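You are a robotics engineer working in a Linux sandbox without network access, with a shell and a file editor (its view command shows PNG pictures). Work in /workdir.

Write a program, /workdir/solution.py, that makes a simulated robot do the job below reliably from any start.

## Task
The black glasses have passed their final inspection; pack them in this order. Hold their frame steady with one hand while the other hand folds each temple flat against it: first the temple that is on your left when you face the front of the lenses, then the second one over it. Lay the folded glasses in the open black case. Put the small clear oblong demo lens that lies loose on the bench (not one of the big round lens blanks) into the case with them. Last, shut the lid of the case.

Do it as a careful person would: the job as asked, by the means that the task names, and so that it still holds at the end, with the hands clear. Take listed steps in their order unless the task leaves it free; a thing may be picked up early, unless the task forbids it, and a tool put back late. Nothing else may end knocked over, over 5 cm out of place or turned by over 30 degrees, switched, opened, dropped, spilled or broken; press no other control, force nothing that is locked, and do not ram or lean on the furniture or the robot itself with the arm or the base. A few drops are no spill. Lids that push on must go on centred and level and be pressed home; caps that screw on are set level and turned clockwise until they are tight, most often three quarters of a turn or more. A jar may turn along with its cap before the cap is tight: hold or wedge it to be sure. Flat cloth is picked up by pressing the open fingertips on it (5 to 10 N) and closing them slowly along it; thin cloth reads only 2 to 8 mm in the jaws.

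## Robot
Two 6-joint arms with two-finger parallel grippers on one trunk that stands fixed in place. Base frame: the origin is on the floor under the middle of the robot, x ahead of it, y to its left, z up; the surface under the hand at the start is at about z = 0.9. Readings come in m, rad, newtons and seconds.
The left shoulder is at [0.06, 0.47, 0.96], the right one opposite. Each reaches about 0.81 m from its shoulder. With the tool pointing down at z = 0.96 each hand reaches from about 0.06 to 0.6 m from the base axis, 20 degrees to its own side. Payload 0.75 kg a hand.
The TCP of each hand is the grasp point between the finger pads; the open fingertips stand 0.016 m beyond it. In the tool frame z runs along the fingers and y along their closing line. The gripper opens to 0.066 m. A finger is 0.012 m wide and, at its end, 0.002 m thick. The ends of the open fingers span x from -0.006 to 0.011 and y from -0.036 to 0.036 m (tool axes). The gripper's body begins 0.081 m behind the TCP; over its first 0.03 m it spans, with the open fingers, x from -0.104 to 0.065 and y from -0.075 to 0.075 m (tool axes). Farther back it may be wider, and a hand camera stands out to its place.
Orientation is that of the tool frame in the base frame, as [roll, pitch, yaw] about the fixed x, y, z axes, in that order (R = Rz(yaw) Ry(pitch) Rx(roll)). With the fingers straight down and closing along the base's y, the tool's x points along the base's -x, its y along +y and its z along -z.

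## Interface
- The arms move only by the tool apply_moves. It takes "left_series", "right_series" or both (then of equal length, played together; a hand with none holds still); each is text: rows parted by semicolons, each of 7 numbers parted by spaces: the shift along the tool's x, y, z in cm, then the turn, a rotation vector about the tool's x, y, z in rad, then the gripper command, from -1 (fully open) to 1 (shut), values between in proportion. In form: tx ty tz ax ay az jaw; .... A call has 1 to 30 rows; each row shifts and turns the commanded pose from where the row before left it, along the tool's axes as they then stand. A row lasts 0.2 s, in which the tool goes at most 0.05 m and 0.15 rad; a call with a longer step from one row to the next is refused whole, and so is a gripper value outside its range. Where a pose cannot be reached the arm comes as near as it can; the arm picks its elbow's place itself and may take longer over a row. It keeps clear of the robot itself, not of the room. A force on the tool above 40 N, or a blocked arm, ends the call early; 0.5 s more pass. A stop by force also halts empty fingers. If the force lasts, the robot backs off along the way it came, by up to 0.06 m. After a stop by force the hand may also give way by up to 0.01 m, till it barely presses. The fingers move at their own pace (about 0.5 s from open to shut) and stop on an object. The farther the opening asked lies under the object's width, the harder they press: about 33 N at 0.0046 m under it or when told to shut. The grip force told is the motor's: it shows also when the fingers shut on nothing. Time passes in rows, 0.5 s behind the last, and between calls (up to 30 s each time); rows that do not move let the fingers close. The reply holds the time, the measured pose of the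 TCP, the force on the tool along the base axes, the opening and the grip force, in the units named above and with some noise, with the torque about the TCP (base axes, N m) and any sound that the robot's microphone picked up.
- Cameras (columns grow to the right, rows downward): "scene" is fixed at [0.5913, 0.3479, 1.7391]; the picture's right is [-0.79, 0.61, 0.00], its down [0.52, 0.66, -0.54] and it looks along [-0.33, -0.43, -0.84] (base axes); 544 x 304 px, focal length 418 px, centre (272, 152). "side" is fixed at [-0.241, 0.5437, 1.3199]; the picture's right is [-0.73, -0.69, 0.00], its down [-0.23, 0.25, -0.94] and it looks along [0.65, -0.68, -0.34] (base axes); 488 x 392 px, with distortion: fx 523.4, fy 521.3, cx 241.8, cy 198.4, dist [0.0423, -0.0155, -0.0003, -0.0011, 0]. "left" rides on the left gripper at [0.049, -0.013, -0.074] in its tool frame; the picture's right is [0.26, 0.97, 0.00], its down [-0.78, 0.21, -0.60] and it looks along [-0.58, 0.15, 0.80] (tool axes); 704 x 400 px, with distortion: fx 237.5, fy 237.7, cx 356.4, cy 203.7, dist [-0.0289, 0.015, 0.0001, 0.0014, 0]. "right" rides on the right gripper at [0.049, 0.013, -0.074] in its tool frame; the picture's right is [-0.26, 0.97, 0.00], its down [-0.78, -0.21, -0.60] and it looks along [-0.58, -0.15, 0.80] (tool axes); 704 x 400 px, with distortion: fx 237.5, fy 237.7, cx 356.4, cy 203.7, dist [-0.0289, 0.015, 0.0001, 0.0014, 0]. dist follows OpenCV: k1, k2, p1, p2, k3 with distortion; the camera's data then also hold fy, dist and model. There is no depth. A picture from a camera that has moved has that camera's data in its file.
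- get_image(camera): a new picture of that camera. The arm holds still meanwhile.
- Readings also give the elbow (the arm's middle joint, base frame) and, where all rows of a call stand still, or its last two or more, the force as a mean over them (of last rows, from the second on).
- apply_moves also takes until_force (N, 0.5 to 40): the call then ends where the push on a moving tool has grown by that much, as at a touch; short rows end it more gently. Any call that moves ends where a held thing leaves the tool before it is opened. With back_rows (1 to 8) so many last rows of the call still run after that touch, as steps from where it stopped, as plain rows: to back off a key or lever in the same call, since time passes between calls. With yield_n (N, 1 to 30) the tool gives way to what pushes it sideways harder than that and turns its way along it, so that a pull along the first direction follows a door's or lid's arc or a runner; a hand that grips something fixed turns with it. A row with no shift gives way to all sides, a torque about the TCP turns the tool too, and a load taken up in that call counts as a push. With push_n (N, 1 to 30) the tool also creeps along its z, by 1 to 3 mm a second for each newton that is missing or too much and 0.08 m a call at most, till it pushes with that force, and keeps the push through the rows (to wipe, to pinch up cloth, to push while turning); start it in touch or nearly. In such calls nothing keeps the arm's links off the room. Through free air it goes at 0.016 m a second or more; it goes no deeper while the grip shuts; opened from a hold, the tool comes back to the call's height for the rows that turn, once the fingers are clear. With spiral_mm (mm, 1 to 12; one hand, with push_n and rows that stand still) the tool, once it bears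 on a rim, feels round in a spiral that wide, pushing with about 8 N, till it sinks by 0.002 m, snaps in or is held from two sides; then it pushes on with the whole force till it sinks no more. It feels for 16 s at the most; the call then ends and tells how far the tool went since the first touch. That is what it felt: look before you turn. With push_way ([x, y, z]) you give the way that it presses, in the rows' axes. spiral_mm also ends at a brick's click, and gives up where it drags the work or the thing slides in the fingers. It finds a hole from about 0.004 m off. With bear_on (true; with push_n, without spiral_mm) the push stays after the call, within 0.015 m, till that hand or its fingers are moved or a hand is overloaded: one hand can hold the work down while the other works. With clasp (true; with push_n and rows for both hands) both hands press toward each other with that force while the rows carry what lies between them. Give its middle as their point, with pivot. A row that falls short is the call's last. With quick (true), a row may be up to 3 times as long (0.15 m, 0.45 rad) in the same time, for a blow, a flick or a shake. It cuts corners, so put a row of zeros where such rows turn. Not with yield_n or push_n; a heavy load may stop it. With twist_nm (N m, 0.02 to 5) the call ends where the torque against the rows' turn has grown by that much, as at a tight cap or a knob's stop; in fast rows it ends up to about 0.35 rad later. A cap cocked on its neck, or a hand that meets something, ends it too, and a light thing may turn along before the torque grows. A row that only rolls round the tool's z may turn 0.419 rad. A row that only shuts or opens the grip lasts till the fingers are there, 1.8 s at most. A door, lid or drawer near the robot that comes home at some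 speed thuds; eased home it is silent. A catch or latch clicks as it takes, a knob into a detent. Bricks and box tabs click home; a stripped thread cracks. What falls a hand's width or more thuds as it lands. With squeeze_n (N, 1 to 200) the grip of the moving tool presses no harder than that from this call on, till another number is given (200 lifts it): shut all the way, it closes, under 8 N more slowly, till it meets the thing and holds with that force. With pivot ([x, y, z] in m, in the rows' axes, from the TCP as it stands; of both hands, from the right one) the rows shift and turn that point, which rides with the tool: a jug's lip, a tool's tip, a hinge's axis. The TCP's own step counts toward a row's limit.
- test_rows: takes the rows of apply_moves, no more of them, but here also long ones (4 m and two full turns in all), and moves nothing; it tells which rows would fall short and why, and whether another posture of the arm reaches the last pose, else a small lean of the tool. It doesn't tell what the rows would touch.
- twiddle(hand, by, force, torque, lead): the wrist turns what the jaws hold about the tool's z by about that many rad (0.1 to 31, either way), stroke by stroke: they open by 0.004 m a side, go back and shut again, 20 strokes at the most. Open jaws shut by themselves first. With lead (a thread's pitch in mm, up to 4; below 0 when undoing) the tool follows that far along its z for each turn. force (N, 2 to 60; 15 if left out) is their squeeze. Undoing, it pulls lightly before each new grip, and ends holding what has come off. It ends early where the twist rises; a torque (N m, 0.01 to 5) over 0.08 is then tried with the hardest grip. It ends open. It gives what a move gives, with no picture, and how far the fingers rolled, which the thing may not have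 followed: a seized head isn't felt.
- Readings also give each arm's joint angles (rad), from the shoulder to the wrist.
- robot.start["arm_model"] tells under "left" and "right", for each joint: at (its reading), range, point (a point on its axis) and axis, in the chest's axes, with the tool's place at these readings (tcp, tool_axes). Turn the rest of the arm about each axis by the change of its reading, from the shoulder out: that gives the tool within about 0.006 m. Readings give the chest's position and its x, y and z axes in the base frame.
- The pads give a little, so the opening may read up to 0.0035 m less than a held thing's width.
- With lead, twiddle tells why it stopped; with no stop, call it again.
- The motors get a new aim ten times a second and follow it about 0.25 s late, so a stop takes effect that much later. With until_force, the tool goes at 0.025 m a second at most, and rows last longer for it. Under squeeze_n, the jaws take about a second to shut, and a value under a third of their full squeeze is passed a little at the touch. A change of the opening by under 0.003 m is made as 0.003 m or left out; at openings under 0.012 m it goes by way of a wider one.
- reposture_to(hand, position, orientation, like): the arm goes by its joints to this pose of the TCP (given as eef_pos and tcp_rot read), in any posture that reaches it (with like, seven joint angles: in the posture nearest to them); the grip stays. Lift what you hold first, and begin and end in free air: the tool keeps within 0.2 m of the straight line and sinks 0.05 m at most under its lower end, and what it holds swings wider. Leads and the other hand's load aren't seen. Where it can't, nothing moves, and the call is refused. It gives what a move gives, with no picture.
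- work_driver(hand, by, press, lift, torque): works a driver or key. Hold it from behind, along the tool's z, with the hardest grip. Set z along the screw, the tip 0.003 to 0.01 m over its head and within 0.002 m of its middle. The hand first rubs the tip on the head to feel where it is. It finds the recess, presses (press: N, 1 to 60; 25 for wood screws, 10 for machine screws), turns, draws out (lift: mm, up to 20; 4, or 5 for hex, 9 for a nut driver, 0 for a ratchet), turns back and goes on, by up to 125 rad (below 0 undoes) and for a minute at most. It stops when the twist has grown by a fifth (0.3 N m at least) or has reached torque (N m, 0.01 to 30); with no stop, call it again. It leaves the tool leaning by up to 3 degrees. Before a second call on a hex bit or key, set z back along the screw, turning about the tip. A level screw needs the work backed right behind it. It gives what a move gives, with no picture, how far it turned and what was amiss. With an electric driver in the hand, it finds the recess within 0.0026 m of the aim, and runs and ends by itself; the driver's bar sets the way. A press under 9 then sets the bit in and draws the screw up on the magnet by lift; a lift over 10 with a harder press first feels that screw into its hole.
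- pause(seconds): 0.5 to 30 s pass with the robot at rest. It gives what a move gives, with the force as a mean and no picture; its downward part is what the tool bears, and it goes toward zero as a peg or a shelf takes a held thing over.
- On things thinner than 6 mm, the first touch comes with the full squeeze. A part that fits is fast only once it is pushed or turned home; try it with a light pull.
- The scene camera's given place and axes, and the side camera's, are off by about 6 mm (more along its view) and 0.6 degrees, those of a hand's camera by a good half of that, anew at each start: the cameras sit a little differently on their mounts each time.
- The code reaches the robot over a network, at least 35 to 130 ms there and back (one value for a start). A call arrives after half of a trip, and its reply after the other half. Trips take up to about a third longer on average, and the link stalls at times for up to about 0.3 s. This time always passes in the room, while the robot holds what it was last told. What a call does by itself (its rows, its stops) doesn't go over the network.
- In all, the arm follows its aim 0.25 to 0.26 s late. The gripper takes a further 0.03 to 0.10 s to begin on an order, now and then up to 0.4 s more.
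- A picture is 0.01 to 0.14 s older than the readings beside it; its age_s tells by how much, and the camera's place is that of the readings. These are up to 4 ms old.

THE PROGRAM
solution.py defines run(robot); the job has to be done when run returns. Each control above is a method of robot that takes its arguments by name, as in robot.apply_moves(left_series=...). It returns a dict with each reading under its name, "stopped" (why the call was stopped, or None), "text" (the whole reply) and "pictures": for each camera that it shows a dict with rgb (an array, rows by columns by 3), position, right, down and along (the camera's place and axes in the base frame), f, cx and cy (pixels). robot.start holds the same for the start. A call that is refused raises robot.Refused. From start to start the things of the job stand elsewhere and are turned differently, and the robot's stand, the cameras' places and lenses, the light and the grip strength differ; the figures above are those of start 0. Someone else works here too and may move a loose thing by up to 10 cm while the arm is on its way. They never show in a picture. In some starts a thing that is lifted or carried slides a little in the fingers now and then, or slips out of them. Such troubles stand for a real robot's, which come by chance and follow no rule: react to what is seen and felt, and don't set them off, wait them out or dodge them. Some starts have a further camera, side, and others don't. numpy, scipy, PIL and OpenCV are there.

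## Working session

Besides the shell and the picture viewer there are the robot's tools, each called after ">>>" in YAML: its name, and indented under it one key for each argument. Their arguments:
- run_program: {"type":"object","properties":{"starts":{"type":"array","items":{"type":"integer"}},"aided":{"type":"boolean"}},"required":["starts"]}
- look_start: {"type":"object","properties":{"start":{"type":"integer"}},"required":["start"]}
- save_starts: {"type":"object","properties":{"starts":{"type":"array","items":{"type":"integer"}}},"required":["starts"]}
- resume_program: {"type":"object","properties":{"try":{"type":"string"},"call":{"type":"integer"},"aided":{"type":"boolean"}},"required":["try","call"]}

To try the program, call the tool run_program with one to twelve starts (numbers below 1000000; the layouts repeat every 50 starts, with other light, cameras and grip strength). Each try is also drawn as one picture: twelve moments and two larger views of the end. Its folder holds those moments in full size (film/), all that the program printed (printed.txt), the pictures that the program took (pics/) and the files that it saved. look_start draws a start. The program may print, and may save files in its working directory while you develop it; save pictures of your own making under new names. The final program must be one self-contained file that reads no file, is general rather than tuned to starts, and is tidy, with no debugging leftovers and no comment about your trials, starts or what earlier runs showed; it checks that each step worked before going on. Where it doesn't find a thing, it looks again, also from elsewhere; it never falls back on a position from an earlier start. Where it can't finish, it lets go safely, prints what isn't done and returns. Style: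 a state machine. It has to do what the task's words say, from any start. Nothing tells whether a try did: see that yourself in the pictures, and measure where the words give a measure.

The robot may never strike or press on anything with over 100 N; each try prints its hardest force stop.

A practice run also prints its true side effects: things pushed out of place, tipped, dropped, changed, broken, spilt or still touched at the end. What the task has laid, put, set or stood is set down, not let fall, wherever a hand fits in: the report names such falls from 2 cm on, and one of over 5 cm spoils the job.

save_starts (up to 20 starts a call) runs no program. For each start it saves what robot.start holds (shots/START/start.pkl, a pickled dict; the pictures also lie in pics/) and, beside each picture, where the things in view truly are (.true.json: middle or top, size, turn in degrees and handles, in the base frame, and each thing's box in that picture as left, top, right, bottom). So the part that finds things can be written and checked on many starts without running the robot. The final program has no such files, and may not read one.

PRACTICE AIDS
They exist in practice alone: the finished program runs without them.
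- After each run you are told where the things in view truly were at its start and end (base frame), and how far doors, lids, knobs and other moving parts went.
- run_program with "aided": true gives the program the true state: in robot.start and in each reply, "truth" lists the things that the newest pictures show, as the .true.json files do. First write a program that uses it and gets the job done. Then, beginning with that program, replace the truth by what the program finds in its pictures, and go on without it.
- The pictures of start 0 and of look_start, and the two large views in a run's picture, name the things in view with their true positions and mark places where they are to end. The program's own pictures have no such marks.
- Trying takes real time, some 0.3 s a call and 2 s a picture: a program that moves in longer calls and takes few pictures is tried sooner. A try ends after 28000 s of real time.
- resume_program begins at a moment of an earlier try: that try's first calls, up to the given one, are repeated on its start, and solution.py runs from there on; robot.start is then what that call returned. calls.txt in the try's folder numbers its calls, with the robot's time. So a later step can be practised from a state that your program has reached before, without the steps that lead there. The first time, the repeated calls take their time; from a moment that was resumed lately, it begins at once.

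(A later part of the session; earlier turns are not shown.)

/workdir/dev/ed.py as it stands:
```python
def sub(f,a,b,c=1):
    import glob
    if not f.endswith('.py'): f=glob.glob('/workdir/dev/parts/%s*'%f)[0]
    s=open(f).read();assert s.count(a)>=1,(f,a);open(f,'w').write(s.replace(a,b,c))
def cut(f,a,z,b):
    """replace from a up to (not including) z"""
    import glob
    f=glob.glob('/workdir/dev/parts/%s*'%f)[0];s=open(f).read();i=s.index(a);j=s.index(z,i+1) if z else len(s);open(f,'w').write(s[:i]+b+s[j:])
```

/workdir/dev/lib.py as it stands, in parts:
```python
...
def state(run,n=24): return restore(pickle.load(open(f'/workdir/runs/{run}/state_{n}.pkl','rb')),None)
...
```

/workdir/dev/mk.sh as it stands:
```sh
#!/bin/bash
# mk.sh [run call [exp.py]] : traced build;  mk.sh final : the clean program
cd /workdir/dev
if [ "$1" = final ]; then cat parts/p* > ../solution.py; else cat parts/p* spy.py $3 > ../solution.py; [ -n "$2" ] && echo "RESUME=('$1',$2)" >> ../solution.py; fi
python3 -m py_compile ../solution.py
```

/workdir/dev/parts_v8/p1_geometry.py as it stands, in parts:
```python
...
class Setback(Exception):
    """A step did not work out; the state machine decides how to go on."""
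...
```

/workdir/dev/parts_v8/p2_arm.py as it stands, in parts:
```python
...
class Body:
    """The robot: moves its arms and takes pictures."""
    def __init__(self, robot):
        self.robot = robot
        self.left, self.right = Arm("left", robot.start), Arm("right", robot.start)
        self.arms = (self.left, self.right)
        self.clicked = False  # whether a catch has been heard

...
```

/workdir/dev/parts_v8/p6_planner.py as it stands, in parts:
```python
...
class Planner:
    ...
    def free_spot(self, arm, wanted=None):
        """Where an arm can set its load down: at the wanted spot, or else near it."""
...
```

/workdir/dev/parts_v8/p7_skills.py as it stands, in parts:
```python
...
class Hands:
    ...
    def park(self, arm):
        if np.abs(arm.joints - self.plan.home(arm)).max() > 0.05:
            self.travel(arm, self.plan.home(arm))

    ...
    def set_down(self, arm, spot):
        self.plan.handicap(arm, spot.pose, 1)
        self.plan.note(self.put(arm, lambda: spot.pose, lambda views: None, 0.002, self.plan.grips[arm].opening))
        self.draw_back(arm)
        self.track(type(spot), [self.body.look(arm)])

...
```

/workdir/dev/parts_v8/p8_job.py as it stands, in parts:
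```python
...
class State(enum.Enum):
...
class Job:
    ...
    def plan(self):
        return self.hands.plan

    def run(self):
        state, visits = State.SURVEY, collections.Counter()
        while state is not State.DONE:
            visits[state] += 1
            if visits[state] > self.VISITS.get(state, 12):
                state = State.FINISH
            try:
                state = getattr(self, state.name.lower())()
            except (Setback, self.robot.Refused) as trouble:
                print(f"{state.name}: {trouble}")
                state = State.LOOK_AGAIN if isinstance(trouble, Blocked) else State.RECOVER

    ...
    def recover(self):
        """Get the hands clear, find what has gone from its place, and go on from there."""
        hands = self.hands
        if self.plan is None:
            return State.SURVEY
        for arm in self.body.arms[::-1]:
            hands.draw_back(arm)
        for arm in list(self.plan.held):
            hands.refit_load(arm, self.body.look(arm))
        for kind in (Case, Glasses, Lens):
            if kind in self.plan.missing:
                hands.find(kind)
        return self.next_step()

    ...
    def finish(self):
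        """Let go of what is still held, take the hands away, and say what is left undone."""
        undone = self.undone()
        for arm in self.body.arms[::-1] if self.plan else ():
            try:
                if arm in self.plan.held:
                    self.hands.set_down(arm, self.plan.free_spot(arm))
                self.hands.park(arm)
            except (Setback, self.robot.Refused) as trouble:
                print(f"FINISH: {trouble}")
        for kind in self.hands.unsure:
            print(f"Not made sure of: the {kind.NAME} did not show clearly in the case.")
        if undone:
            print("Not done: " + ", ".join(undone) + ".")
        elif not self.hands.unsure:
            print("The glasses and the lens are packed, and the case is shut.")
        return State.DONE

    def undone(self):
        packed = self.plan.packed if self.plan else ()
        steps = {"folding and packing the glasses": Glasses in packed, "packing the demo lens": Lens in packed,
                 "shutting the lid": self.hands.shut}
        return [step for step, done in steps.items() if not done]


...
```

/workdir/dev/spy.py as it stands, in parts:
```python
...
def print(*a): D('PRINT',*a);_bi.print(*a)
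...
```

```bash
cd /workdir/dev && cat parts/p6*
```

```text
# ---------------------------------------------------------------- where the hands go

AMPLE = 0.012  # slack beyond which one way is as good as another
SAG = 0.01     # a hand may hang this far below its path
LEFT_TEMPLE, RIGHT_TEMPLE = 0, 1
FOLDED = Glasses.FOLDED
SWEEP = rad([-15, 15, 45, 70, 95])  # angles that the folding fingers go through
Grip = collections.namedtuple("Grip", "pose opening squeezes press widths")
Errand = collections.namedtuple("Errand", "arm grip spot")  # with a spot, the thing is only to be moved there


def at_tips(axes, point):
    """The tool's pose that has these axes and puts the fingertips at a point."""
    return frame(axes, point - axes @ TIPS)


def frame_grips(any_way=False):
    """Pinches on one lens of the glasses; unless any way will do, the camera has the temples in view."""
    for lean, side, flip in itertools.product(rad([0, 12, -12, 24, -24, 34, -34]), (-1, 1), (-1, 1)):
        if any_way or flip == side:
            axes = rz(side * rad(5)) @ ry(lean) @ rz(np.pi * (flip < 0)) @ DOWN
            tips = [side * 0.035, -0.0012, 0.012] + 0.01 * axes[:, 2]
            yield Grip(at_tips(axes, tips), 0.034, [200], 0.0, (0.0035, 0.0105))


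def lens_grips(any_way=False):
    """Grips on the lens's edge; along it, unless any way will do.

    The fingertips press on the bench and shut gently, so that they do not ride up over the lens.
    """
    for lean, quarter in itertools.product(rad([0, 10, -10, 20, -20, 30, -30]), range(4)):
        # A leaning finger meets the thin lens with its lower corner only, so that is what is aimed.
        tips = [-0.0085 * np.sign(lean), 0, 0.0067 * np.sin(abs(lean)) - 0.0022]
        pose = frame(rz(quarter * np.pi / 2)) @ at_tips(ry(lean) @ DOWN, tips)
        if quarter % 2:
            yield Grip(pose, WIDEST, [7, 14], 0.0035, (0.0475, 0.0545))
        elif any_way:
            yield Grip(pose, 0.052, [7, 14], 0.0035, (0.0275, 0.0345))


def grips_on(thing, any_way=False):
    return (frame_grips if type(thing) is Glasses else lens_grips)(any_way)


def temple_push(temple, angle, slant):
    """In the glasses' frame: shut fingertips against the outer side of a temple at this angle."""
    side = 1 if temple == RIGHT_TEMPLE else -1
    tips = Glasses.HINGE * [side, 1, 1] + rz(side * angle) @ [side * 0.008, 0.085, 0]
    return at_tips(rz(-side * slant[0]) @ rx(-slant[1]) @ rz(np.pi / 2) @ DOWN, tips)


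def lid_grips():
    """In the lid's frame: pinches on the wall at its free edge, with one finger slanting down to its floor."""
    for slant, cant, roll in itertools.product(
            rad([45, 24, 14, 90]), rad([0, 15, -15, 27, -27, 36, -36]), (0, np.pi)):
        across, along = rx(slant) @ UP, rx(slant) @ [0, 1, 0]
        width = np.array([0, -0.001, 0.014]) @ across
        depth = 0.012 / np.sin(slant) - 0.005 * abs(cant)
        tips = [0, -0.03, Case.HINGE[2]] + depth * along + width / 2 * across
        pose = at_tips(rx(np.pi / 2 + slant) @ ry(cant) @ rz(roll) @ DOWN, tips)
        yield Grip(pose, 0.034, [15], 0.0, (0.0015, 0.019))


def lid_push(case, angle, axes):
    """Shut fingertips on the lid's back at this angle; as it turns, they slide a little toward its hinge."""
    out, back = (np.interp(angle, rad([0, 35, 70]), mm) / 1000 for mm in ([51, 53, 60], [19, 22, 26]))
    return case.pose @ at_tips(axes, Case.HINGE + rx(-angle) @ [0, -out, back])


class Space:
    """What an arm has to keep clear of. Fingers and load may touch the bench and the work, if there is any."""

    def __init__(self, arm, room, width, other, things, work=(), load=None):
        self.arm, self.room, self.width, self.other, self.at_work = arm, room, width, other, len(work) > 0
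        far = [np.full((1, 3), 9.0)]
        self.aside = cKDTree(np.vstack(far + [thing.points() + rise * UP for thing in things for rise in (0, SAG)]))
        self.all = cKDTree(np.vstack([self.aside.data] + [thing.points() for thing in work]))
        self.load = np.zeros((0, 3)) if load is None else load.points()[::3]

    def slack(self, joints):
        """By how much the arm at these joint angles could be off without harm."""
        reach = 0.15 * leeway(joints)
        if reach < 0:
            return reach
        balls = self.arm.balls(joints, self.width)
        load = np.column_stack([carry(self.arm.forward(joints), self.load), np.full(len(self.load), 0.003)])
        ends, rest = np.vstack([load, balls[:FINGERS]]), balls[FINGERS:]
        conceded = 0.75 * (Room.MARGIN - self.room.margin)
        wary = rest if self.at_work else np.vstack([ends, rest])
        return min(reach,
                   (wary[:, 2] - wary[:, 3]).min() - BENCH,
                   self.room.clearance(wary).min(),
                   self.room.clearance(ends).min() + 0.032,
                   gap(wary, self.other) - 0.015,
                   gap(ends, self.other[FINGERS:]) - 0.01,
                   (self.all.query(rest[:, :3])[0] - rest[:, 3]).min() - 0.004,
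                   (self.aside.query(ends[:, :3])[0] - ends[:, 3]).min() + conceded)

    def finger_room(self, pose):
        """How far the fingers are from all things, the work included."""
        fingers = self.arm.balls(self.arm.solve(pose), self.width)[:FINGERS]
        return (self.all.query(fingers[:, :3])[0] - fingers[:, 3]).min()

    def least(self, path, bound=-0.01):
        """The least slack along a path of joint angles; it gives up once that is under a bound."""
        least = AMPLE
        for joints in path:
            least = min(least, self.slack(joints))
            if least <= bound:
                break
        return least

    def along(self, poses, bound=-0.01, step=0.04):
        """The least slack on straight lines through poses."""
        way = poses[:1] + [pose for a, b in zip(poses, poses[1:]) for pose in straight(a, b, step, 0.3)]
        path = self.arm.trace(way)
        reach = 0.15 * min(map(leeway, path))
        return reach if reach <= bound else self.least(path, bound)

    def detours(self, start, goal):
        """Places to go by: none at first, then higher and higher ones, then any."""
        yield []
        for rise in (0.025, 0.05, 0.08, 0.12):
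            over = [self.arm.solve(self.arm.in_reach(shifted(self.arm.forward(end), rise * UP)))
                    for end in (start, goal)]
            yield from (over[:1], over[1:], over)
        chance = np.random.default_rng(0)
        for scale in np.linspace(0.1, 0.6, 150):
            aside = scale * chance.normal([0, -0.7, 0.3, 0, 0, 0], [0.7, 0.5, 0.7, 0.7, 0.7, 1])
            yield [start + (goal - start) * t + aside for t in np.sort(chance.uniform(size=2))]

    def route(self, goal):
        """A clear path of joint angles from where the arm is."""
        start = self.arm.joints
        enough = min(AMPLE, self.slack(start), self.slack(goal)) - 0.002

        def options():
            for vias in self.detours(start, goal):
                yield [joints for a, b in zip([start] + vias, vias + [goal]) for joints in self.arm.swing(a, b)]

        return choose(options(), self.least, f"way for the {self.arm.side} arm", enough, min(enough, 0) - 0.006)


def rate(options, slack, enough=AMPLE, least=0.0):
    """The first option with enough slack, or else the one with the most over the least; and its slack."""
    found = None, -1.0
    for option in options:
        value = slack(option, least)
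        if value >= enough:
            return option, AMPLE
        if value > least:
            found, least = (option, value), value
    return found


def choose(options, slack, what, enough=AMPLE, least=0.0):
    found = rate(options, slack, enough, least)[0]
    if found is None:
        raise Blocked(f"there is no clear {what}")
    return found


class Planner:
    """Knows where the things are, and works out grips and poses that keep clear of everything else."""

    def __init__(self, body, room):
        self.body, self.room = body, room
        self.things = {}   # by kind: what lies on the bench or in the case
        self.held = {}     # by arm: what it holds, in the tool's frame
        self.grips = {}    # by arm: its latest grip
        self.packed = {}   # by kind: what lies in the case, in the case's frame
        self.missing = {}  # by kind: how a thing lay before it went from its place
        self.attempts = collections.Counter()  # by arm and pose: what has been tried in vain
        self.lid_pushes = 0

    def note(self, thing):
        """Take a new measurement; what lies in the case goes with it."""
        self.things[type(thing)] = thing
        if type(thing) is Case:
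            self.things.update({kind: inside.placed(thing.pose @ inside.pose) for kind, inside in self.packed.items()})

    def note_packed(self, thing):
        self.note(thing)
        self.packed[type(thing)] = thing.placed(inverse(self.things[Case].pose) @ thing.pose)

    def in_case(self, thing):
        return type(thing) is not Case and Case in self.things and thing.ready and self.things[Case].holds(thing)

    def handicap(self, arm, pose, more=0):
        """The slack that counts against a grip or a berth for the attempts made with it."""
        key = arm, pose.round(3).tobytes()
        self.attempts[key] += more
        return 0.005 * self.attempts[key]

    def space(self, arm, width, work=(), load=None, without=(), other=None):
        """The arm's space, with some things taken as work and some kinds left out."""
        partner = self.body.other(arm)
        things = list(self.things.values())
        if Case in self.missing:
            things.append(self.missing[Case])
        if other is None:
            other = partner.balls(partner.joints, partner.width)
            if partner in self.held:
                things.append(self.in_hand(partner))
        left_out = {type(thing) for thing in [*work, load]} | set(without)
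        return Space(arm, self.room, width, other, [thing for thing in things if type(thing) not in left_out],
                     work, load)

    def in_hand(self, arm):
        return self.held[arm].placed(arm.pose @ self.held[arm].pose)

    def home(self, arm):
        return arm.solve(frame(DOWN, [0.24, np.sign(arm.shoulder[1]) * 0.36, BENCH + 0.19]))

    def aside(self, arm):
        """The other arm's balls as it waits for this one to do its work."""
        partner = self.body.other(arm)
        return partner.balls(self.home(partner), WIDEST)

    @staticmethod
    def way_in(arm, pose, drop=None):
        """Two stops before a pose, and the pose. The last stretch is a drop, or else along the fingers."""
        low = arm.in_reach(backed(pose, 0.03) if drop is None else shifted(pose, drop * UP))
        return [arm.in_reach(backed(low, 0.05)), low, pose]

    def viewpoints(self, arm, points, count):
        """Joint angles from which the hand's camera has these points in clear view, from different sides."""
        space = self.space(arm, WIDEST, load=self.held.get(arm))
        target, options = points.mean(0), []
        lowest = BENCH + (0.145 if Case in self.missing else 0.11)
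        for bearing, tilt, roll, distance in itertools.product(
                rad(np.arange(0, 360, 45)), rad([12, 35]), rad(np.arange(0, 360, 45)), (0.2, 0.26)):
            axes = rz(bearing) @ ry(tilt) @ rz(roll) @ DOWN
            camera = target - distance * axes @ unit(np.array([-0.24, 0, 1]))
            pose = frame(axes, camera - axes @ arm.mount[:3, 3])
            joints = arm.solve(pose)
            if pose[2, 3] > lowest and leeway(joints) > 0.1 and camera[2] - target[2] > 0.7 * distance:
                _, down, ahead = carry(inverse(pose @ arm.mount), points).T
                hidden = np.mean(np.abs(down / ahead + 0.5) > 0.33)  # out of the strip above the fingers
                beyond_edge = arm in self.held and pose[0, 3] < self.room.edge + 0.04
                options.append((joints, camera, hidden + beyond_edge))
        last, cameras = arm.joints, []
        for _ in range(count):
            options.sort(key=lambda option: np.abs(option[0] - last).sum() + 6 * option[2])
            for joints, camera, _ in options:
                if all(norm(camera - used) > 0.08 for used in cameras) and space.slack(joints) > AMPLE:
                    last = joints
                    cameras.append(camera)
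                    yield joints
                    break

    # ---- taking things up and passing them on

    def grip_slack(self, arm, thing, grip, bound):
        way = self.way_in(arm, thing.pose @ grip.pose)
        if min(leeway(arm.solve(pose)) for pose in way) < 0:
            return -1.0
        space = self.space(arm, grip.opening, [thing], other=self.aside(arm))
        return space.along(way, bound) - self.handicap(arm, grip.pose)

    def lift(self, arm):
        """The stops on the way up for a thing just taken: it is first drawn out from under what overhangs it."""
        space = self.space(arm, arm.width, [self.in_hand(arm)], self.held[arm])
        asides = [shifted(arm.pose, rz(bearing) @ [far, 0, 0.006])
                  for far, bearing in itertools.product((0.015, 0.03, 0.05), rad(np.arange(0, 360, 45)))]
        ways = (self.way_in(arm, pose)[::-1] for pose in [arm.pose] + asides)
        enough = min(space.slack(arm.joints), 0.008) - 0.002
        return rate(ways, lambda way, bound: space.along([arm.pose] + way, bound, 0.006), enough, -1.0)[0][:2]

    def packing_grips(self, arm, thing):
        """The grips in which a hand could have a thing folded and then stow it, each with its slack."""
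        rated = []
        for grip in grips_on(thing):
            load = thing.placed(inverse(grip.pose))
            slack = self.stowage(arm, load)[1]
            if slack > 0 and not thing.ready:
                slack = min(slack, self.station(arm, load)[1])
            if slack > 0:
                rated.append((Errand(arm, grip, None), slack))
        return rated

    def fetch(self, thing, rated, least=0.0):
        """The best of these rated errands for a thing as it lies, and its slack."""
        def slack(option, bound):
            errand, most = option
            return most if most <= bound else min(most, self.grip_slack(errand.arm, thing, errand.grip, bound))

        option, value = rate(rated, slack, AMPLE * 2 / 3, least)
        return (option[0], min(option[1], value)) if option else (None, value)

    def spots(self, thing):
        """Free places for a thing between the arms."""
        others = [other for other in self.things.values() if type(other) is not type(thing)]
        shape = thing.lying(np.eye(3), BENCH)
        for x, y, yaw in itertools.product(self.room.edge + np.arange(0.04, 0.24, 0.02),
                                           np.arange(-0.2, 0.21, 0.02), rad(np.arange(0, 360, 20))):
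            spot = shape.placed(frame(rz(yaw), [x, y, 0]) @ shape.pose)
            points = spot.points()[::2]
            if self.room.bears(points) and ground_gap(points, others).min() > 0.025:
                yield spot

    def relay(self, thing, takes, thens):
        """The errand, from the first rated ones, that leaves a thing where one of the second ones fits it."""
        def bother(spot):
            stretch = max(norm(spot.pose[:3, 3] - arm.shoulder) for arm in self.body.arms)
            inside = min(spot.points()[:, 0].min() - self.room.edge, 0.05)
            return stretch - inside + 0.01 * apart(spot.pose, thing.pose)[1]

        takes = [take for take in takes if take[1] > 0]
        most = min(max((slack for _, slack in rated), default=0.0) for rated in (takes, thens))
        found, least = None, 0.0
        for spot in sorted(self.spots(thing), key=bother) if most > 0 else ():
            then = self.fetch(spot, thens, least)[1]
            if then > least:
                errand, slack = self.fetch(spot, takes, least)
                if errand:
                    found, least = errand._replace(spot=spot), min(slack, then)
                if least >= most - 0.002:
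                    break
        return found, least - 0.002

    def errands(self, thing):
        """Rated ways to take a thing: to pack it at once, to move it first, or to fold it and then move it."""
        def takes(any_way):
            return [(Errand(arm, grip, None), self.grip_slack(arm, thing, grip, 0.0))
                    for arm in self.body.arms[::-1] for grip in grips_on(thing, any_way)]

        thens = []
        for arm in self.body.arms:
            thens.append(self.packing_grips(arm, thing))
            yield self.fetch(thing, thens[-1])
        for then in thens:
            yield self.relay(thing, takes(any_way=True), then)
        if not thing.ready:
            folded = thing.bent(FOLDED)
            holds = [(errand, min(slack, self.station(errand.arm, thing.placed(inverse(errand.grip.pose)))[1]))
                     for errand, slack in takes(any_way=False) if slack > 0]
            for arm in self.body.arms:
                yield self.relay(folded, holds, self.packing_grips(arm, folded))

    def errand(self, thing):
        return choose(self.errands(thing), lambda rated, _: rated[1], f"way to take the {thing.NAME}", AMPLE / 2)[0]

    def free_spot(self, arm, wanted=None):
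        """Where an arm can set its load down: at the wanted spot, or else near it."""
        load = self.held[arm]
        near = (wanted or self.in_hand(arm)).middle()

        def spots():
            yield from [load.placed(wanted.pose)] if wanted else []
            yield from sorted(self.spots(load), key=lambda spot: norm(spot.middle() - near))

        def slack(spot, bound):
            space = self.space(arm, self.grips[arm].opening, [spot], other=self.aside(arm))
            way = self.way_in(arm, spot.pose @ inverse(load.pose))
            return space.along(way, bound) - self.handicap(arm, spot.pose)

        return choose(spots(), slack, f"spot for the {load.NAME}", 0.0, -0.005)

    # ---- folding

    def slant(self, holder, joints, load, temple, least=0.0):
        """How the free hand is best slanted to fold a temple of what the other holds, and its slack."""
        pose = holder.forward(joints) @ load.pose
        done = Glasses(pose, FOLDED * [1, temple == RIGHT_TEMPLE])
        space = self.space(self.body.other(holder), 0.0, [done], other=holder.balls(joints, 0.007))

        def slack(slant, bound):
            poses = [pose @ temple_push(temple, angle, slant) for angle in SWEEP]
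            return space.along([backed(poses[0], 0.05), *poses, shifted(poses[-1], 0.04 * pose[:3, 1])], bound)

        return rate(itertools.product(rad([22, 32, 12]), rad([82, 70])), slack, AMPLE / 3, least)

    def station(self, holder, load):
        """The pose at which an arm best holds the glasses up for the other one, and the slack."""
        spaces = [self.space(holder, 0.007, load=load.bent(FOLDED * share), other=self.aside(holder))
                  for share in (0, 0.5, 1)]
        side = np.sign(holder.shoulder[1])

        def slack(pose, bound):
            joints = holder.solve(pose @ inverse(load.pose))
            least = min(space.slack(joints) for space in spaces)
            for temple in (LEFT_TEMPLE, RIGHT_TEMPLE):
                if least > bound:
                    least = min(least, self.slant(holder, joints, load, temple, bound)[1])
            return least - self.handicap(holder, pose)

        poses = (frame(rz(np.pi / 2 + side * yaw) @ rx(rad(38)), [self.room.edge + x, side * y, BENCH + z])
                 for z, x, y, yaw in itertools.product((0.05, 0.07, 0.1, 0.13), (0.09, 0.06), (0.02, -0.02, 0.06),
                                                       rad([65, 50, 80, 35])))
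        return rate(poses, slack, AMPLE * 2 / 3)

    # ---- packing

    def berths(self, load):
        """Where a thing may lie in the case, in the case's frame, and the drop that leads there."""
        if type(load) is Glasses:
            for tilt, side in itertools.product(rad([0, 8, -8, 15, -15]), (1, -1)):
                stood = load.bent(FOLDED).lying(rz(np.pi * (side < 0)) @ rx(tilt), Case.FLOOR)
                yield shifted(stood.pose, [0, -0.011 * side, 0]), 0.04
            return
        under = carry(inverse(self.things[Case].pose), self.things[Glasses].points())
        under = under[np.abs(under[:, 0]) < 0.04]
        tops = {y: under[np.abs(under[:, 1] - y) < 0.02, 2].max(initial=Case.FLOOR)
                for y in (0.0, 0.006, -0.006, 0.012, -0.012)}
        y = min(tops, key=lambda y: round(tops[y] / 0.01))
        for tilt, side in itertools.product(rad([0, 10, -10, 20, -20]), (1, -1)):
            yield frame(rz(np.pi * (side < 0)) @ rx(tilt), [0, y, tops[y] + 0.011]), 0.035

    def stowage(self, arm, load, least=0.0):
        """The best berth for what an arm holds, with its drop, and the slack."""
        case = self.things[Case]
        glasses = type(load) is Glasses
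        space = self.space(arm, 0.018 if glasses else WIDEST, [case] if glasses else [case, self.things[Glasses]],
                           load.bent(FOLDED) if glasses else load, without=self.packed, other=self.aside(arm))

        def slack(berth, bound):
            way = self.way_in(arm, case.pose @ berth[0] @ inverse(load.pose), berth[1])
            beside = space.finger_room(way[-1]) + (0.006 if glasses else -0.002)
            return beside if beside <= bound else min(beside, space.along(way, bound)) - self.handicap(arm, berth[0])

        return rate(self.berths(load), slack, AMPLE * 2 / 3, least)

    # ---- the lid

    def lid_turn(self, goals):
        """A grip on the lid and the first goal that it reaches: an angle, and a shift of the case."""
        arm, case = self.body.left, self.things[Case]
        space = self.space(arm, 0.034, [case], without=self.packed, other=self.aside(arm))
        for least, goal in itertools.product((0.004, 0.0), goals):
            frames = case.lid_frames(case.standing(*goal), 5)

            def slack(grip, bound):
                poses = [lid @ grip.pose for lid in frames]
                way = self.way_in(arm, poses[0]) + poses[1:] + [arm.in_reach(backed(poses[-1], 0.045))]
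                return space.along(way, bound) - self.handicap(arm, grip.pose)

            grip = rate(lid_grips(), slack, least=least)[0]
            if grip is not None:
                return grip, goal
        return None

    def lid_sweep(self, axes):
        """The poses that push the lid over: down behind it, and then along its arc, a little farther each time."""
        case = self.things[Case]
        start = max(case.angles[0], rad(10))
        poses = [lid_push(case, angle, axes) for angle in np.linspace(start, rad(3 - 3 * self.lid_pushes), 10)]
        behind = shifted(poses[0], case.pose[:3, :3] @ rx(-start) @ [0, 0, 0.016])
        return self.way_in(self.body.left, behind, 0.04) + poses

    def rim_sweep(self, axes):
        """The poses that right a tipped case: down behind its raised front rim, and then along the rim's arc."""
        case = self.things[Case]
        stood = case.standing(Case.OPEN).pose
        rim = [carry(between(case.pose, stood, share), [0, -0.022, Case.HINGE[2]]) for share in np.linspace(0, 1, 8)]
        poses = [at_tips(stood[:3, :3] @ axes, point - 0.012 * UP) for point in rim]
        return self.way_in(self.body.left, shifted(poses[0], 0.012 * stood[:3, 1]), 0.035) + poses

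    def push_axes(self, sweep):
        """The tool's axes, in the case's frame, for a sweep with the shut fingers."""
        arm = self.body.left
        space = self.space(arm, 0.0, [self.things[Case]], without=self.packed, other=self.aside(arm))
        options = (rx(lean) @ ry(cant) @ rz(roll) @ DOWN for lean, cant, roll in itertools.product(
            rad([0, -12, 10, 20, -22, 30]), rad([0, 20, -20, 35, -35]), rad([0, 180, 90, 270])))
        return choose(options, lambda axes, bound: space.along(sweep(axes), bound), "way to push on the case")
```

```bash
cd /workdir/dev && cat parts/p7*
```

```text
# ---------------------------------------------------------------- what the hands do

# Where the left hand looks from at first, mirrored for the right one:
# x, y, z, yaw, pitch, roll and the fingers' opening.
SURVEY = [(0.26, 0.09, 1.10, 40, -20, -20, WIDEST), (0.27, 0.07, 1.08, 70, 0, -40, 0.0),
          (0.25, 0.30, 1.07, 40, -10, -40, WIDEST), (0.36, 0.25, 1.14, 50, -20, -40, WIDEST),
          (0.25, 0.30, 1.07, 0, -20, -10, 0.0), (0.32, 0.20, 1.05, -30, 10, 10, WIDEST),
          (0.37, 0.12, 1.10, -50, -10, -10, WIDEST), (0.28, 0.25, 1.09, -110, -10, 30, 0.0)]


class Hands:
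    """The robot's skills. Each checks its own outcome, and raises Setback where that is not right."""

    def __init__(self, body):
        self.body = body
        self.plan = None
        self.tracked = False  # whether the latest look bore a thing's place out
        self.checked = True   # whether the case has been looked into since a thing was laid in it
        self.shut = False     # whether the lid has been heard to catch and seen to be down
        self.exits = {}       # by arm: the pose that leads away from what it is at
        self.lifted = set()   # the kinds that have been in a hand, and so may have fallen
        self.unsure = set()   # the kinds that are taken to lie in the case, but do not show clearly there
        self.stayed = collections.Counter()  # by kind: how often a lost thing turned up in its old place

    # ---- getting about

    def nearest(self, place):
        return self.body.left if place[1] > -0.02 else self.body.right

    def travel(self, arm, joints, opening=WIDEST):
        self.draw_back(arm)
        load = self.plan.held.get(arm)
        if load is None:
            arm.opening = opening
        path = self.plan.space(arm, max(arm.width, arm.opening), load=load).route(joints)
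        self.body.follow({arm: path}, rest=2)

    def draw_back(self, arm):
        if arm in self.exits:
            self.body.glide(arm, [self.exits.pop(arm)], step=0.012)

    def park(self, arm):
        if np.abs(arm.joints - self.plan.home(arm)).max() > 0.05:
            self.travel(arm, self.plan.home(arm))

    # ---- seeing

    def survey(self):
        """Look the bench over with both hands, calibrate, and find the things."""
        views = []
        for x, y, z, yaw, pitch, roll, opening in SURVEY:
            pose = frame(rx(rad(roll)) @ ry(rad(pitch)) @ rz(rad(yaw)) @ DOWN, [x, y, z])
            paths = {}
            for arm, goal in zip(self.body.arms, (pose, MIRROR @ pose @ MIRROR)):
                arm.opening = opening
                paths[arm] = arm.swing(arm.joints, arm.solve(goal), 0.04, 0.13)
            self.body.follow(paths, rest=2)
            views += [self.body.look(arm) for arm in self.body.arms]
        if calibrate(self.body.arms, views) < 100:
            raise Setback("the pictures of the bench do not agree")
        self.plan = Planner(self.body, Room(views))
        for kind in (Case, Glasses, Lens):
            shapes = kind(np.eye(4), kind.AS_FOUND).shapes()
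            thing = search(shapes, views, (0.42, 0.0), (0.26, 0.5), 20, others=self.plan.things.values())
            if thing.seen:
                self.plan.note(thing)
            else:
                self.plan.missing[kind] = thing
        self.plan.room.leave_out(self.plan.things.values())

    def look_round(self, arm, points, count):
        other = self.body.other(arm)
        if other not in self.plan.held:
            self.park(other)
        views = []
        for joints in self.plan.viewpoints(arm, points, count):
            self.travel(arm, joints)
            views.append(self.body.look(arm))
        return views

    def lose(self, thing, why):
        self.plan.things.pop(type(thing), None)
        self.plan.packed.pop(type(thing), None)
        self.plan.missing[type(thing)] = thing
        raise Setback(f"lost track of the {thing.NAME}: {why}")

    def track(self, kind, views):
        """Fit a thing anew; the newest view has to show it where it was."""
        before = self.plan.things[kind]
        thing = before.fit(views, kind.RESTING)
        newest = thing.placed(thing.pose).judge(views[-1:])
        hard_to_see = self.stayed[kind] > 1
        if not newest.seen:
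            moved = search(before.shapes(), views[-1:], before.pose[:2, 3], 0.12)
            if moved.seen and moved.merit > newest.merit + 10 and moved.off(thing) > 0.01:
                self.lose(moved, "seen elsewhere")
            covered = kind is Case and self.plan.room.bare_share(views[-1], before.points()) < 0.13
            if newest.probes > 40 and not (newest.glimpsed or covered or hard_to_see):
                self.lose(before, "not seen in place")
        self.tracked = thing.seen or hard_to_see
        if thing.seen:
            self.plan.note(thing)
        return self.plan.things[kind]

    def inspect(self, arm, kind, count):
        views = self.look_round(arm, self.plan.things[kind].points(), count)
        if not views:
            raise Blocked(f"there is no clear view of the {kind.NAME}")
        self.track(kind, views)
        return views

    def find(self, kind):
        """Look for a thing where it was last, and then all over the bench and in the case."""
        plan, last = self.plan, self.plan.missing[kind]
        case, fallen = plan.things.get(Case), None
        grid = floor_plan(plan.room.edge + np.array([0.08, 0.22]), np.arange(-0.4, 0.41, 0.16), BENCH)
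        places = sorted(grid.reshape(-1, 3), key=lambda place: norm(place - last.middle()))
        for place in [np.append(last.middle()[:2], BENCH)] + places:
            thing = self.find_on_bench(last, place)
            if not fallen and case and kind in self.lifted and norm(case.middle() - place) < 0.15:
                if not (thing.seen and thing.merit > 80):
                    fallen = self.find_at_case(last)
                    thing = best([thing, fallen]) if fallen.support > 1.2 * kind.CONVINCING else thing
            if thing.seen:
                return self.found(thing)
            if last.glimpsed and plan.in_case(last):  # it was laid in the case, and does not lie beside it
                fallen = last
                break
        if not (fallen and fallen.glimpsed and plan.in_case(fallen)):
            raise Setback(f"the {kind.NAME} cannot be found")
        self.found(fallen)
        self.unsure.add(kind)

    def find_on_bench(self, last, place):
        """The best fit of a lost thing near a place; a doubtful one is looked at again."""
        square = floor_plan([-0.08, 0.08], [-0.08, 0.08], 0).reshape(-1, 3)
        views = self.look_round(self.nearest(place), place + square, 3)
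        case, unseen = self.plan.things.get(Case), last.placed(last.pose)
        if not views:
            return unseen
        thing = search(last.shapes(any_way=True), views, place[:2], 0.15, others=[case] if case else [])
        if thing.seen and thing.merit < 80:
            views = self.look_round(self.nearest(thing.middle()), thing.points(), 3)
            thing = thing.fit(views, thing.RESTING, 8) if views else thing
        return thing if thing.merit > 25 else unseen

    def find_at_case(self, last):
        """The best fit of a thing that may have fallen into the case; the glasses may also lie across it."""
        views, case = self.inspect(self.body.left, Case, 3), self.plan.things[Case]
        return search(last.perches(), views, case.pose[:2, 3], 0.075, 4, last.PACKED,
                      inside=case if type(last) is Lens else None)

    def found(self, thing):
        plan = self.plan
        self.unsure.discard(type(thing))
        self.stayed[type(thing)] += thing.off(plan.missing.pop(type(thing))) < 0.006
        (plan.note_packed if plan.in_case(thing) else plan.note)(thing)

    def refit_load(self, arm, view):
        """Measure how the held thing sits in the fingers; returns whether it has slid."""
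        load, view = self.plan.held[arm], view.from_frame(view.tool)
        if arm.width < 0.8 * self.plan.grips[arm].widths[0]:
            self.slipped(arm)
        firm = best(load.fit([view], spread, 20) for spread in load.FIRM)
        slid = load.slid(view, load.SLID)
        if slid.seen and slid.merit > load.DOUBT * max(firm.merit, 0) + 2:
            self.plan.held[arm] = slid
        return self.plan.held[arm] is slid

    def slipped(self, arm):
        thing = self.plan.in_hand(arm)
        del self.plan.held[arm]
        self.lose(thing, "slipped out of the fingers")

    # ---- taking up and setting down

    def close_in(self, arm, aim, measure, opening=WIDEST, drop=None):
        """Go to the last stop before the pose that aim() gives, measuring on the way."""
        self.travel(arm, arm.solve(self.plan.way_in(arm, aim(), drop)[0]), opening)
        views = [self.body.look(arm)]
        measure(views)
        for _ in range(3):
            stop = self.plan.way_in(arm, aim(), drop)[1]
            self.body.glide(arm, [stop], within=0.002)
            views.append(self.body.look(arm))
            measure(views)
            if apart(stop, self.plan.way_in(arm, aim(), drop)[1])[0] < 0.006:
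                break
        self.exits[arm] = self.plan.way_in(arm, aim(), drop)[1]
        return aim()

    def grasp(self, arm, grip):
        for squeeze in grip.squeezes:
            self.body.jaws(arm, 0.0, squeeze)
        if grip.press:  # the bench brakes the fingers
            self.body.glide(arm, [shifted(arm.pose, 2 * grip.press * UP)])
        width = arm.width
        if not grip.widths[0] < width < grip.widths[1]:
            self.body.jaws(arm, grip.opening)
            raise Setback(f"the grip has missed: the fingers stopped {width * 1000:.0f} mm apart")

    def pick(self, arm, kind, grip):
        plan = self.plan
        self.park(self.body.other(arm))
        plan.handicap(arm, grip.pose, 1)
        pose = self.close_in(arm, lambda: plan.things[kind].pose @ grip.pose,
                             lambda views: self.track(kind, views), grip.opening)
        if not self.tracked:
            self.lose(plan.things[kind], "not made out from close by")
        if grip.press:
            self.body.glide(arm, [backed(pose, 0.008)], step=0.008, within=0.002)
            for press in grip.press * np.array([1, 1.7, 2.4, 3.1]):
                self.body.glide(arm, [shifted(pose, -press * UP)], step=0.005, free=False)
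                if arm.upthrust > 11:
                    break
        else:
            self.body.glide(arm, [pose], step=0.008, within=0.002)
        self.grasp(arm, grip)
        plan.held[arm] = plan.things.pop(kind).placed(inverse(grip.pose))
        plan.grips[arm] = grip
        self.lifted.add(kind)
        aside, self.exits[arm] = plan.lift(arm)
        if apart(aside, arm.pose)[0] > 0.005:
            self.body.glide(arm, [shifted(arm.pose, 0.006 * UP), aside], step=0.008)
        self.draw_back(arm)
        self.refit_load(arm, self.body.look(arm))
        plan.handicap(arm, grip.pose, -1)

    def put(self, arm, place, measure, press, opening, drop=None):
        """Set the held thing down with the pose that place() gives, and return it as it then lies."""
        plan = self.plan

        def measure_both(views):
            self.refit_load(arm, views[-1])
            measure(views)

        pose = self.close_in(arm, lambda: place() @ inverse(plan.held[arm].pose), measure_both, drop=drop)
        self.body.glide(arm, [shifted(pose, 0.008 * UP)], step=0.008, within=0.002)
        self.body.glide(arm, [shifted(pose, -press * UP)], step=0.004, free=False)
        thing = plan.in_hand(arm)
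        self.body.jaws(arm, opening)
        del plan.held[arm]
        return thing

    def set_down(self, arm, spot):
        self.plan.handicap(arm, spot.pose, 1)
        self.plan.note(self.put(arm, lambda: spot.pose, lambda views: None, 0.002, self.plan.grips[arm].opening))
        self.draw_back(arm)
        self.track(type(spot), [self.body.look(arm)])

    def stow(self, arm, berth, drop):
        """Lay what an arm holds in the case."""
        plan = self.plan
        kind = type(plan.held[arm])
        plan.handicap(arm, berth, 1)
        plan.note_packed(self.put(arm, lambda: plan.things[Case].pose @ berth, lambda views: self.track(Case, views),
                                  0.0015, 0.018 if kind is Glasses else WIDEST, drop))
        self.checked = False
        self.draw_back(arm)

    def check_packed(self, arm):
        """See that the things in the case lie in it."""
        plan = self.plan
        views = self.inspect(arm, Case, 3)
        self.checked = True
        for kind in list(plan.packed):
            thing = plan.things[kind].settle(views, kind.PACKED, 8 if kind is Glasses else 40)
            if not (thing.seen and plan.things[Case].holds(thing)):
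                self.lose(thing, "not seen in the case")
            plan.note_packed(thing)
            self.unsure.discard(kind)

    # ---- folding

    def temple_angle(self, holder, temple):
        """Measure a temple's angle with the camera of the hand that holds the glasses."""
        view = self.body.look(holder)
        load, view = self.plan.held[holder], view.from_frame(view.tool)
        angle = load.swung(temple, 0).fit([view], load.HELD, 20).temple_shown(view, temple)
        self.plan.held[holder] = load.swung(temple, angle)
        return angle

    def sight_load(self, holder, temple):
        """Check the held glasses with the other hand's camera; returns how far that hand's reckoning is off."""
        load = self.plan.held[holder]
        view = self.body.look(self.body.other(holder)).from_frame(holder.pose)
        seen = load.slid(view, Glasses.SIGHTED)
        if not seen.seen:
            return np.eye(4)
        slide = turn_of(seen.pose @ inverse(load.pose))[1]
        if abs(slide) > rad(5):
            view = self.body.look(holder)
            self.plan.held[holder] = load.turned(slide).fit([view.from_frame(view.tool)], Glasses.SHIFTED, 20)
            raise Setback("the glasses have turned in the fingers")
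        self.plan.held[holder] = load.swung(temple, seen.temple_shown(view, temple))
        return holder.pose @ seen.pose @ inverse(holder.pose @ load.pose)

    def fold(self, holder, temple):
        """Sweep a temple round with the free hand's shut fingers until it is seen to lie flat."""
        body, plan = self.body, self.plan
        arm = body.other(holder)
        slant = plan.slant(holder, holder.joints, plan.held[holder], temple, -0.006)[0]
        if slant is None:
            raise Setback("the free hand cannot reach the temple")
        start, offset = SWEEP[0], np.eye(4)

        def push(angle):
            return offset @ plan.in_hand(holder).pose @ temple_push(temple, angle, slant)

        self.travel(arm, arm.solve(backed(push(start), 0.05)), 0.0)
        offset = self.sight_load(holder, temple)
        if plan.held[holder].folded(temple):
            return
        self.exits[arm] = backed(push(start), 0.05)
        body.glide(arm, [push(start)], within=0.002)
        aim, reached = FOLDED[temple] - rad(10), 0.0
        for _ in range(5):
            self.exits[arm] = shifted(push(aim), 0.04 * plan.in_hand(holder).pose[:3, 1])
            body.glide(arm, [push(angle) for angle in np.linspace(start, aim, int((aim - start) / 0.1) + 2)[1:]],
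                       free=False)
            before, reached = reached, self.temple_angle(holder, temple) or aim  # the fingers may hide it
            short = FOLDED[temple] - reached
            if not rad(0.7) < short < rad(30) or reached - before < 0.4 * (aim - start):
                break
            start, aim = aim, aim + max(short, rad(3))
        self.draw_back(arm)
        self.temple_angle(holder, temple)
        if not plan.held[holder].folded(temple):
            raise Setback("the temple does not lie flat")

    # ---- the lid

    def measure_lid(self):
        """Measure the lid's angle, and the case's place with it."""
        case = self.plan.things[Case]
        views = self.look_round(self.body.left, case.points(), 3)
        if not views:
            raise Blocked("there is no clear view of the case")
        seen = best(case.bent([angle]).settle(views, Case.PUSHED, 4) for angle in np.linspace(0, Case.OPEN, 12))
        seen = seen.weighed(views)
        if not seen.seen:
            self.lose(case, "not seen in place")
        self.shut = self.body.clicked and seen.angles[0] < rad(35)
        self.plan.note(seen.bent([0.0]) if self.shut else seen)

    def turn_lid(self, grip, goal):
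        """Take the lid by its edge and bring it to an angle, with the case on its bottom."""
        arm, plan = self.body.left, self.plan
        self.park(self.body.right)
        plan.handicap(arm, grip.pose, 1)

        def way():
            case = plan.things[Case]
            return [lid @ grip.pose for lid in case.lid_frames(case.standing(*goal), 10)]

        self.close_in(arm, lambda: way()[0], lambda views: self.track(Case, views), grip.opening)
        self.body.glide(arm, way()[:1], step=0.008, within=0.002)
        self.grasp(arm, grip)
        try:
            self.body.glide(arm, way()[1:], step=0.008, free=False)
            plan.note(plan.things[Case].standing(*goal))
        finally:
            self.exits[arm] = arm.in_reach(backed(arm.pose, 0.045))
            self.body.jaws(arm, grip.opening)
        self.draw_back(arm)

    def push(self, sweep):
        """Take the shut fingers through a sweep on the case."""
        arm = self.body.left
        self.park(self.body.right)
        axes = self.plan.push_axes(sweep)
        self.close_in(arm, lambda: sweep(axes)[2], lambda views: self.track(Case, views), 0.0, 0.04)
        self.body.glide(arm, sweep(axes)[2:3], step=0.01, within=0.002)
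        try:
            self.body.glide(arm, sweep(axes)[3:], step=0.008, free=False)
        finally:
            self.exits[arm] = arm.in_reach(shifted(arm.pose, 0.04 * UP))
        self.draw_back(arm)
```

```bash
cd /workdir/dev && cat > /tmp/e1.py <<'E'
from ed import *
sub('p7', """        self.stayed = collections.Counter()  # by kind: how often a lost thing turned up in its old place
""", """        self.stayed = collections.Counter()  # by kind: how often a lost thing turned up in its old place
        self.vain_searches = 0
""")
sub('p7', """            raise Setback(f"the {kind.NAME} cannot be found")
""", """            self.vain_searches += 1
            raise Setback(f"the {kind.NAME} cannot be found")
""")
sub('p8', """            return State.SURVEY
        for arm in self.body.arms[::-1]:
""", """            return State.SURVEY
        if hands.vain_searches >= 4:
            return State.FINISH
        for arm in self.body.arms[::-1]:
""")
sub('p8', """        self.robot = robot
        self.body = Body(robot)
""", """        self.troubles = (Setback, robot.Refused, ValueError)  # a fit to useless pictures raises the last
        self.body = Body(robot)
""")
sub('p8', """            except (Setback, self.robot.Refused) as trouble:
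                print(f"{state.name}: {trouble}")
""", """            except self.troubles as trouble:
                print(f"{state.name}: {trouble}")
""")
sub('p8', """        for arm in self.body.arms[::-1] if self.plan else ():
            try:
                if arm in self.plan.held:
                    self.hands.set_down(arm, self.plan.free_spot(arm))
                self.hands.park(arm)
            except (Setback, self.robot.Refused) as trouble:
                print(f"FINISH: {trouble}")
""", """        for arm, step in itertools.product(self.body.arms[::-1] if self.plan else (), (self.let_go, self.hands.park)):
            try:
                step(arm)
            except self.troubles as trouble:
                print(f"FINISH: {trouble}")
""")
sub('p8', """    def undone(self):
""", """    def let_go(self, arm):
        if arm in self.plan.held:
            self.hands.set_down(arm, self.plan.free_spot(arm))

    def undone(self):
""")
E
PYTHONPATH=. python3 /tmp/e1.py && awk 'length>120' parts/p* ; grep -n "self.robot" parts/p8* spy.py; ./mk.sh && echo built; cat spy.py | head -60
```

```text
built


# ======== dev harness
import pickle as _pk, traceback as _tb, time as _time, builtins as _bi
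np.set_printoptions(precision=4,suppress=True,linewidth=200)
NAMES=('glasses','left temple','right temple','demo lens','glasses case','black case lid')
class Spy:
    def __init__(s,robot):
        s._r=robot;s.start=robot.start;s.Refused=robot.Refused;s.n=0;s.truth={};s.log=[];s.t=0;s._see(robot.start)
    def _see(s,r):
        for t in r.get('truth',[]): s.truth[t['name']]=t
        s.t=r.get('time_s',s.t);s.last=r
    def __getattr__(s,name):
        f=getattr(s._r,name)
        def call(**k):
            r=f(**k);s.n+=1;s._see(r)
            if 'heard' in r.get('text','') : D(r['text'][r['text'].find('heard'):][:80].split('\n')[0])
            if r.get('stopped'): D('STOPPED',r['stopped'])
            s.log.append((s.n,name,k,{a:b for a,b in r.items() if a not in('pictures','truth')},{n:t for n,t in s.truth.items() if n in NAMES}))
            return r
        return call
SPY=None;VIEWS=[];TRACE=[];EXTRA={};FITS=[]
def D(*a): TRACE.append('%4d %4.0f '%(SPY.n,SPY.t)+' '.join(map(str,a)))
def print(*a): D('PRINT',*a);_bi.print(*a)
def tell(t):
    return '%s %s rot %s ang %s sup %.2f/%d'%(type(t).__name__,(t.pose[:3,3]*1e3).round(1),np.degrees(Rotation.from_matrix(t.pose[:3,:3]).as_euler('xyz')).round(1),np.degrees(t.angles).round(1),t.support,t.probes)
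def tru():
    T=SPY.truth;o=[]
    for n in NAMES:
        if n in T: o.append('%s %s'%(n[0],T[n]['now']) if 'temple' in n or 'lid' in n else '%s %s y%s t%s'%(n[-4:],(np.array(T[n]['centre'])*1e3).round().astype(int),T[n]['yaw'],T[n]['tilt']))
    return ' '.join(o)
_vi=View.__init__
def _vinit(s,picture,arm,other):
    _vi(s,picture,arm,other)
    if SPY: s.n=SPY.n;VIEWS.append(dict(n=SPY.n,side=arm.side,read=arm.read,width=arm.width,oread=other.read,owidth=other.width,pic={k:v for k,v in picture.items() if k!='rgb'},truth=SPY.log[-1][4] if SPY.log else {}))
View.__init__=_vinit
def _after(cls,name,fn):
    f=getattr(cls,name)
    def g(*a,**k):
        r=f(*a,**k);fn(r,*a,**k);return r
    setattr(cls,name,g)
def _keep(tag,t,views): FITS.append((SPY.n,tag,type(t).__name__,t.pose,t.angles,[v.n for v in views],t.support,t.probes))
def _track(r,s,kind,views): D('  track',tell(r),'newest %.2f/%d'%(lambda t:(t.support,t.probes))(r.placed(r.pose).judge(views[-1:])));_keep('track',r,views)
_after(Hands,'track',_track)
def _load(r,s,arm,v):
    t=s.plan.held[arm];t=t.placed(t.pose).judge([v.from_frame(v.tool)]);_keep('load',t,[v]);T=SPY.truth.get(t.NAME)
    D('  load',tell(t),'w %.4f'%arm.width,'' if not T else 'err %s tilt %s/%.0f'%(((s.plan.in_hand(arm).pose[:3,3]-T['centre'])*1e3).round(),T['tilt'],np.degrees(np.arccos(s.plan.in_hand(arm).pose[2,2]))))
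_after(Hands,'refit_load',_load)
_after(Hands,'temple_angle',lambda r,s,h,t:D('  temple',tell(s.plan.held[h]),'|',tru()))
_after(Hands,'measure_lid',lambda r,s,**k:D('  lid',tell(s.plan.things[Case])))
_after(Hands,'survey',lambda r,s:[D('  found',tell(t)) for t in list(s.plan.things.values())+list(s.plan.missing.values())]+[D('  edge',s.plan.room.edge)])
_after(Hands,'found',lambda r,s,t:D('  found',tell(t)))
_after(Hands,'check_packed',lambda r,s,a:[D('  packed',tell(s.plan.packed[k])[:-11],'%.2f'%s.plan.things[k].support) for k in s.plan.packed])
_after(Hands,'grasp',lambda r,s,arm,g:D('  grasp',arm.side,'%.4f'%arm.width))
_lose=Hands.lose
def _l(s,t,why): D('  lose',tell(t),why);_lose(s,t,why)
Hands.lose=_l
def _snap(job):
    h=job.hands;r,job.robot,job.body.robot=job.robot,None,None
    try: _pk.dump(_Dump(job),open('state_%d.pkl'%SPY.n,'wb'))
```

```bash
cd /workdir/dev && sed -n '58,120p' spy.py
```

```text
def _snap(job):
    h=job.hands;r,job.robot,job.body.robot=job.robot,None,None
    try: _pk.dump(_Dump(job),open('state_%d.pkl'%SPY.n,'wb'))
    finally: job.robot=job.body.robot=r
class _P(_pk.Pickler):
    def reducer_override(s,o):
        if isinstance(o,type) and globals().get(o.__name__) is o: return str,('@'+o.__name__,)
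        return NotImplemented
def _Dump(job):
    h=job.hands;p=h.plan;side=lambda a:a.side;th=lambda t:(type(t).__name__,t.pose,t.angles)
    d=dict(arms=[dict(a.__dict__) for a in job.body.arms],truth=SPY.truth,n=SPY.n)
    if p: d.update(shade={a.side:v for a,v in p.room.shade.items()},room={k:v for k,v in p.room.__dict__.items() if k in('height','edge','carved','margin')},things=[th(t) for t in p.things.values()],held={a.side:th(t) for a,t in p.held.items()},packed=[k.__name__ for k in p.packed],
        grips={a.side:tuple(g) for a,g in p.grips.items()},exits={a.side:e for a,e in h.exits.items()},missing=[th(t) for t in p.missing.values()],errand=job.errand and (job.errand[0].side,job.errand[1] and tuple(job.errand[1]),job.errand[2] and th(job.errand[2])))
    return d
def _G(g): return Grip(*g[:4],g[4] if isinstance(g[4],tuple) else (g[4]-.0035,g[4]+.0035))
def restore(d,robot):
    job=Job.__new__(Job);job.station=None;job.robot=robot;b=job.body=Body.__new__(Body);b.robot=robot;b.clicked=False
    b.left,b.right=b.arms=Arm.__new__(Arm),Arm.__new__(Arm)
    for a,x in zip(b.arms,d['arms']): a.__dict__.update(x)
    A=dict(left=b.left,right=b.right);th=lambda t:globals()[t[0]](t[1],t[2]);h=job.hands=Hands(b);h.lifted={Glasses,Lens}
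    room=Room.__new__(Room);room.plan=floor_plan(Room.XS,Room.YS,BENCH);room.margin=.012;room.carved=d['room']['height'];room.shade={A[a]:v for a,v in d.get('shade',{}).items()};room.__dict__.update(d['room']);room.leave_out([])
    p=h.plan=Planner(b,room);p.things={type(t):t for t in map(th,d['things'])};p.held={A[a]:th(t) for a,t in d['held'].items()};[p.note_packed(p.things[globals()[k]]) for k in d['packed'] if Case in p.things]
    p.grips={A[a]:_G(g) for a,g in d['grips'].items()};h.exits={A[a]:e for a,e in d['exits'].items()};p.missing={type(t):t for t in map(th,d['missing'])}
    e=d['errand'];job.errand=Errand(A[e[0]],e[1] and _G(e[1]),e[2] and th(e[2])) if e else Errand(b.left,None,None)
    return job
for _s in State:
    if _s is not State.DONE:
        def _w(name=_s.name,f=getattr(Job,_s.name.lower())):
            def g(job):
                if SPY: D(name,'cpu %.0f'%_time.process_time(),'|',tru());_snap(job)
                return f(job)
            return g
        setattr(Job,_s.name.lower(),_w())
RESUME=None
def run(robot):
    global SPY
    SPY=Spy(robot);t=_time.time()
    try:
        if RESUME:
            d=_pk.load(open('/workdir/runs/%s/state_%d.pkl'%RESUME,'rb'));job=restore(d,SPY);SPY.n=d['n'];SPY.truth.update(d['truth']);Job.survey=lambda j:State.RECOVER
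        else: job=Job(SPY)
        job.run()
    except Exception: D(_tb.format_exc());raise
    finally:
        st={k:v for k,v in robot.start.items() if k!='pictures'};st['pictures']={c:{k:v for k,v in p.items() if k!='rgb'} for c,p in robot.start.get('pictures',{}).items()}
        _pk.dump(dict(start=st,views=VIEWS,log=SPY.log,extra=EXTRA,fits=FITS),open('log.pkl','wb'))
        D('END real %.0f s, cpu %.0f s'%(_time.time()-t,_time.process_time()),'|',tru());open('trace.txt','w').write('\n'.join(TRACE)+'\n')

def _lt(r,s,goals):
    if r: g,(a,sh)=r;D('  lidgrip goal %.0f shift %.3f phi %.0f cant %.0f'%(np.degrees(a),sh,np.degrees(np.arctan2(g.pose[2,2],g.pose[1,2])),np.degrees(np.arcsin(g.pose[0,2]))))
_after(Planner,'lid_turn',_lt)
_after(Planner,'errand',lambda e,s,t:D('  errand',e.arm.side,'lean %.0f'%np.degrees(np.arccos(-e.grip.pose[2,2])),tell(e.spot) if e.spot else ''))
_after(Hands,'sight_load',lambda o,s,h,t:D('  sight off',((carry(o,s.plan.in_hand(h).pose[:3,3])-s.plan.in_hand(h).pose[:3,3])*1e3).round(),np.degrees(turn_of(o)).round(),np.degrees(s.plan.held[h].angles).round(1)))
_settle=Body.settle;_send=Body.send;STR=[]
def _s2(s,aims,rest=0,**o):
    _send(s,aims,rest,**o)
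    if STR: STR.append(STR[0].strain)
def _s1(s,arm,joints,within):
    STR[:]=[arm,arm.strain]
    try: _settle(s,arm,joints,within)
    finally:
        EXTRA.setdefault('strain',[]).append((SPY.n,STR[1:],apart(arm.pose,arm.forward(joints))[0]))
        if max(STR[1:])>.007: D('  strain',(np.array(STR[1:])*1e3).round(),'off %.1f'%(1e3*apart(arm.pose,arm.forward(joints))[0]))
```

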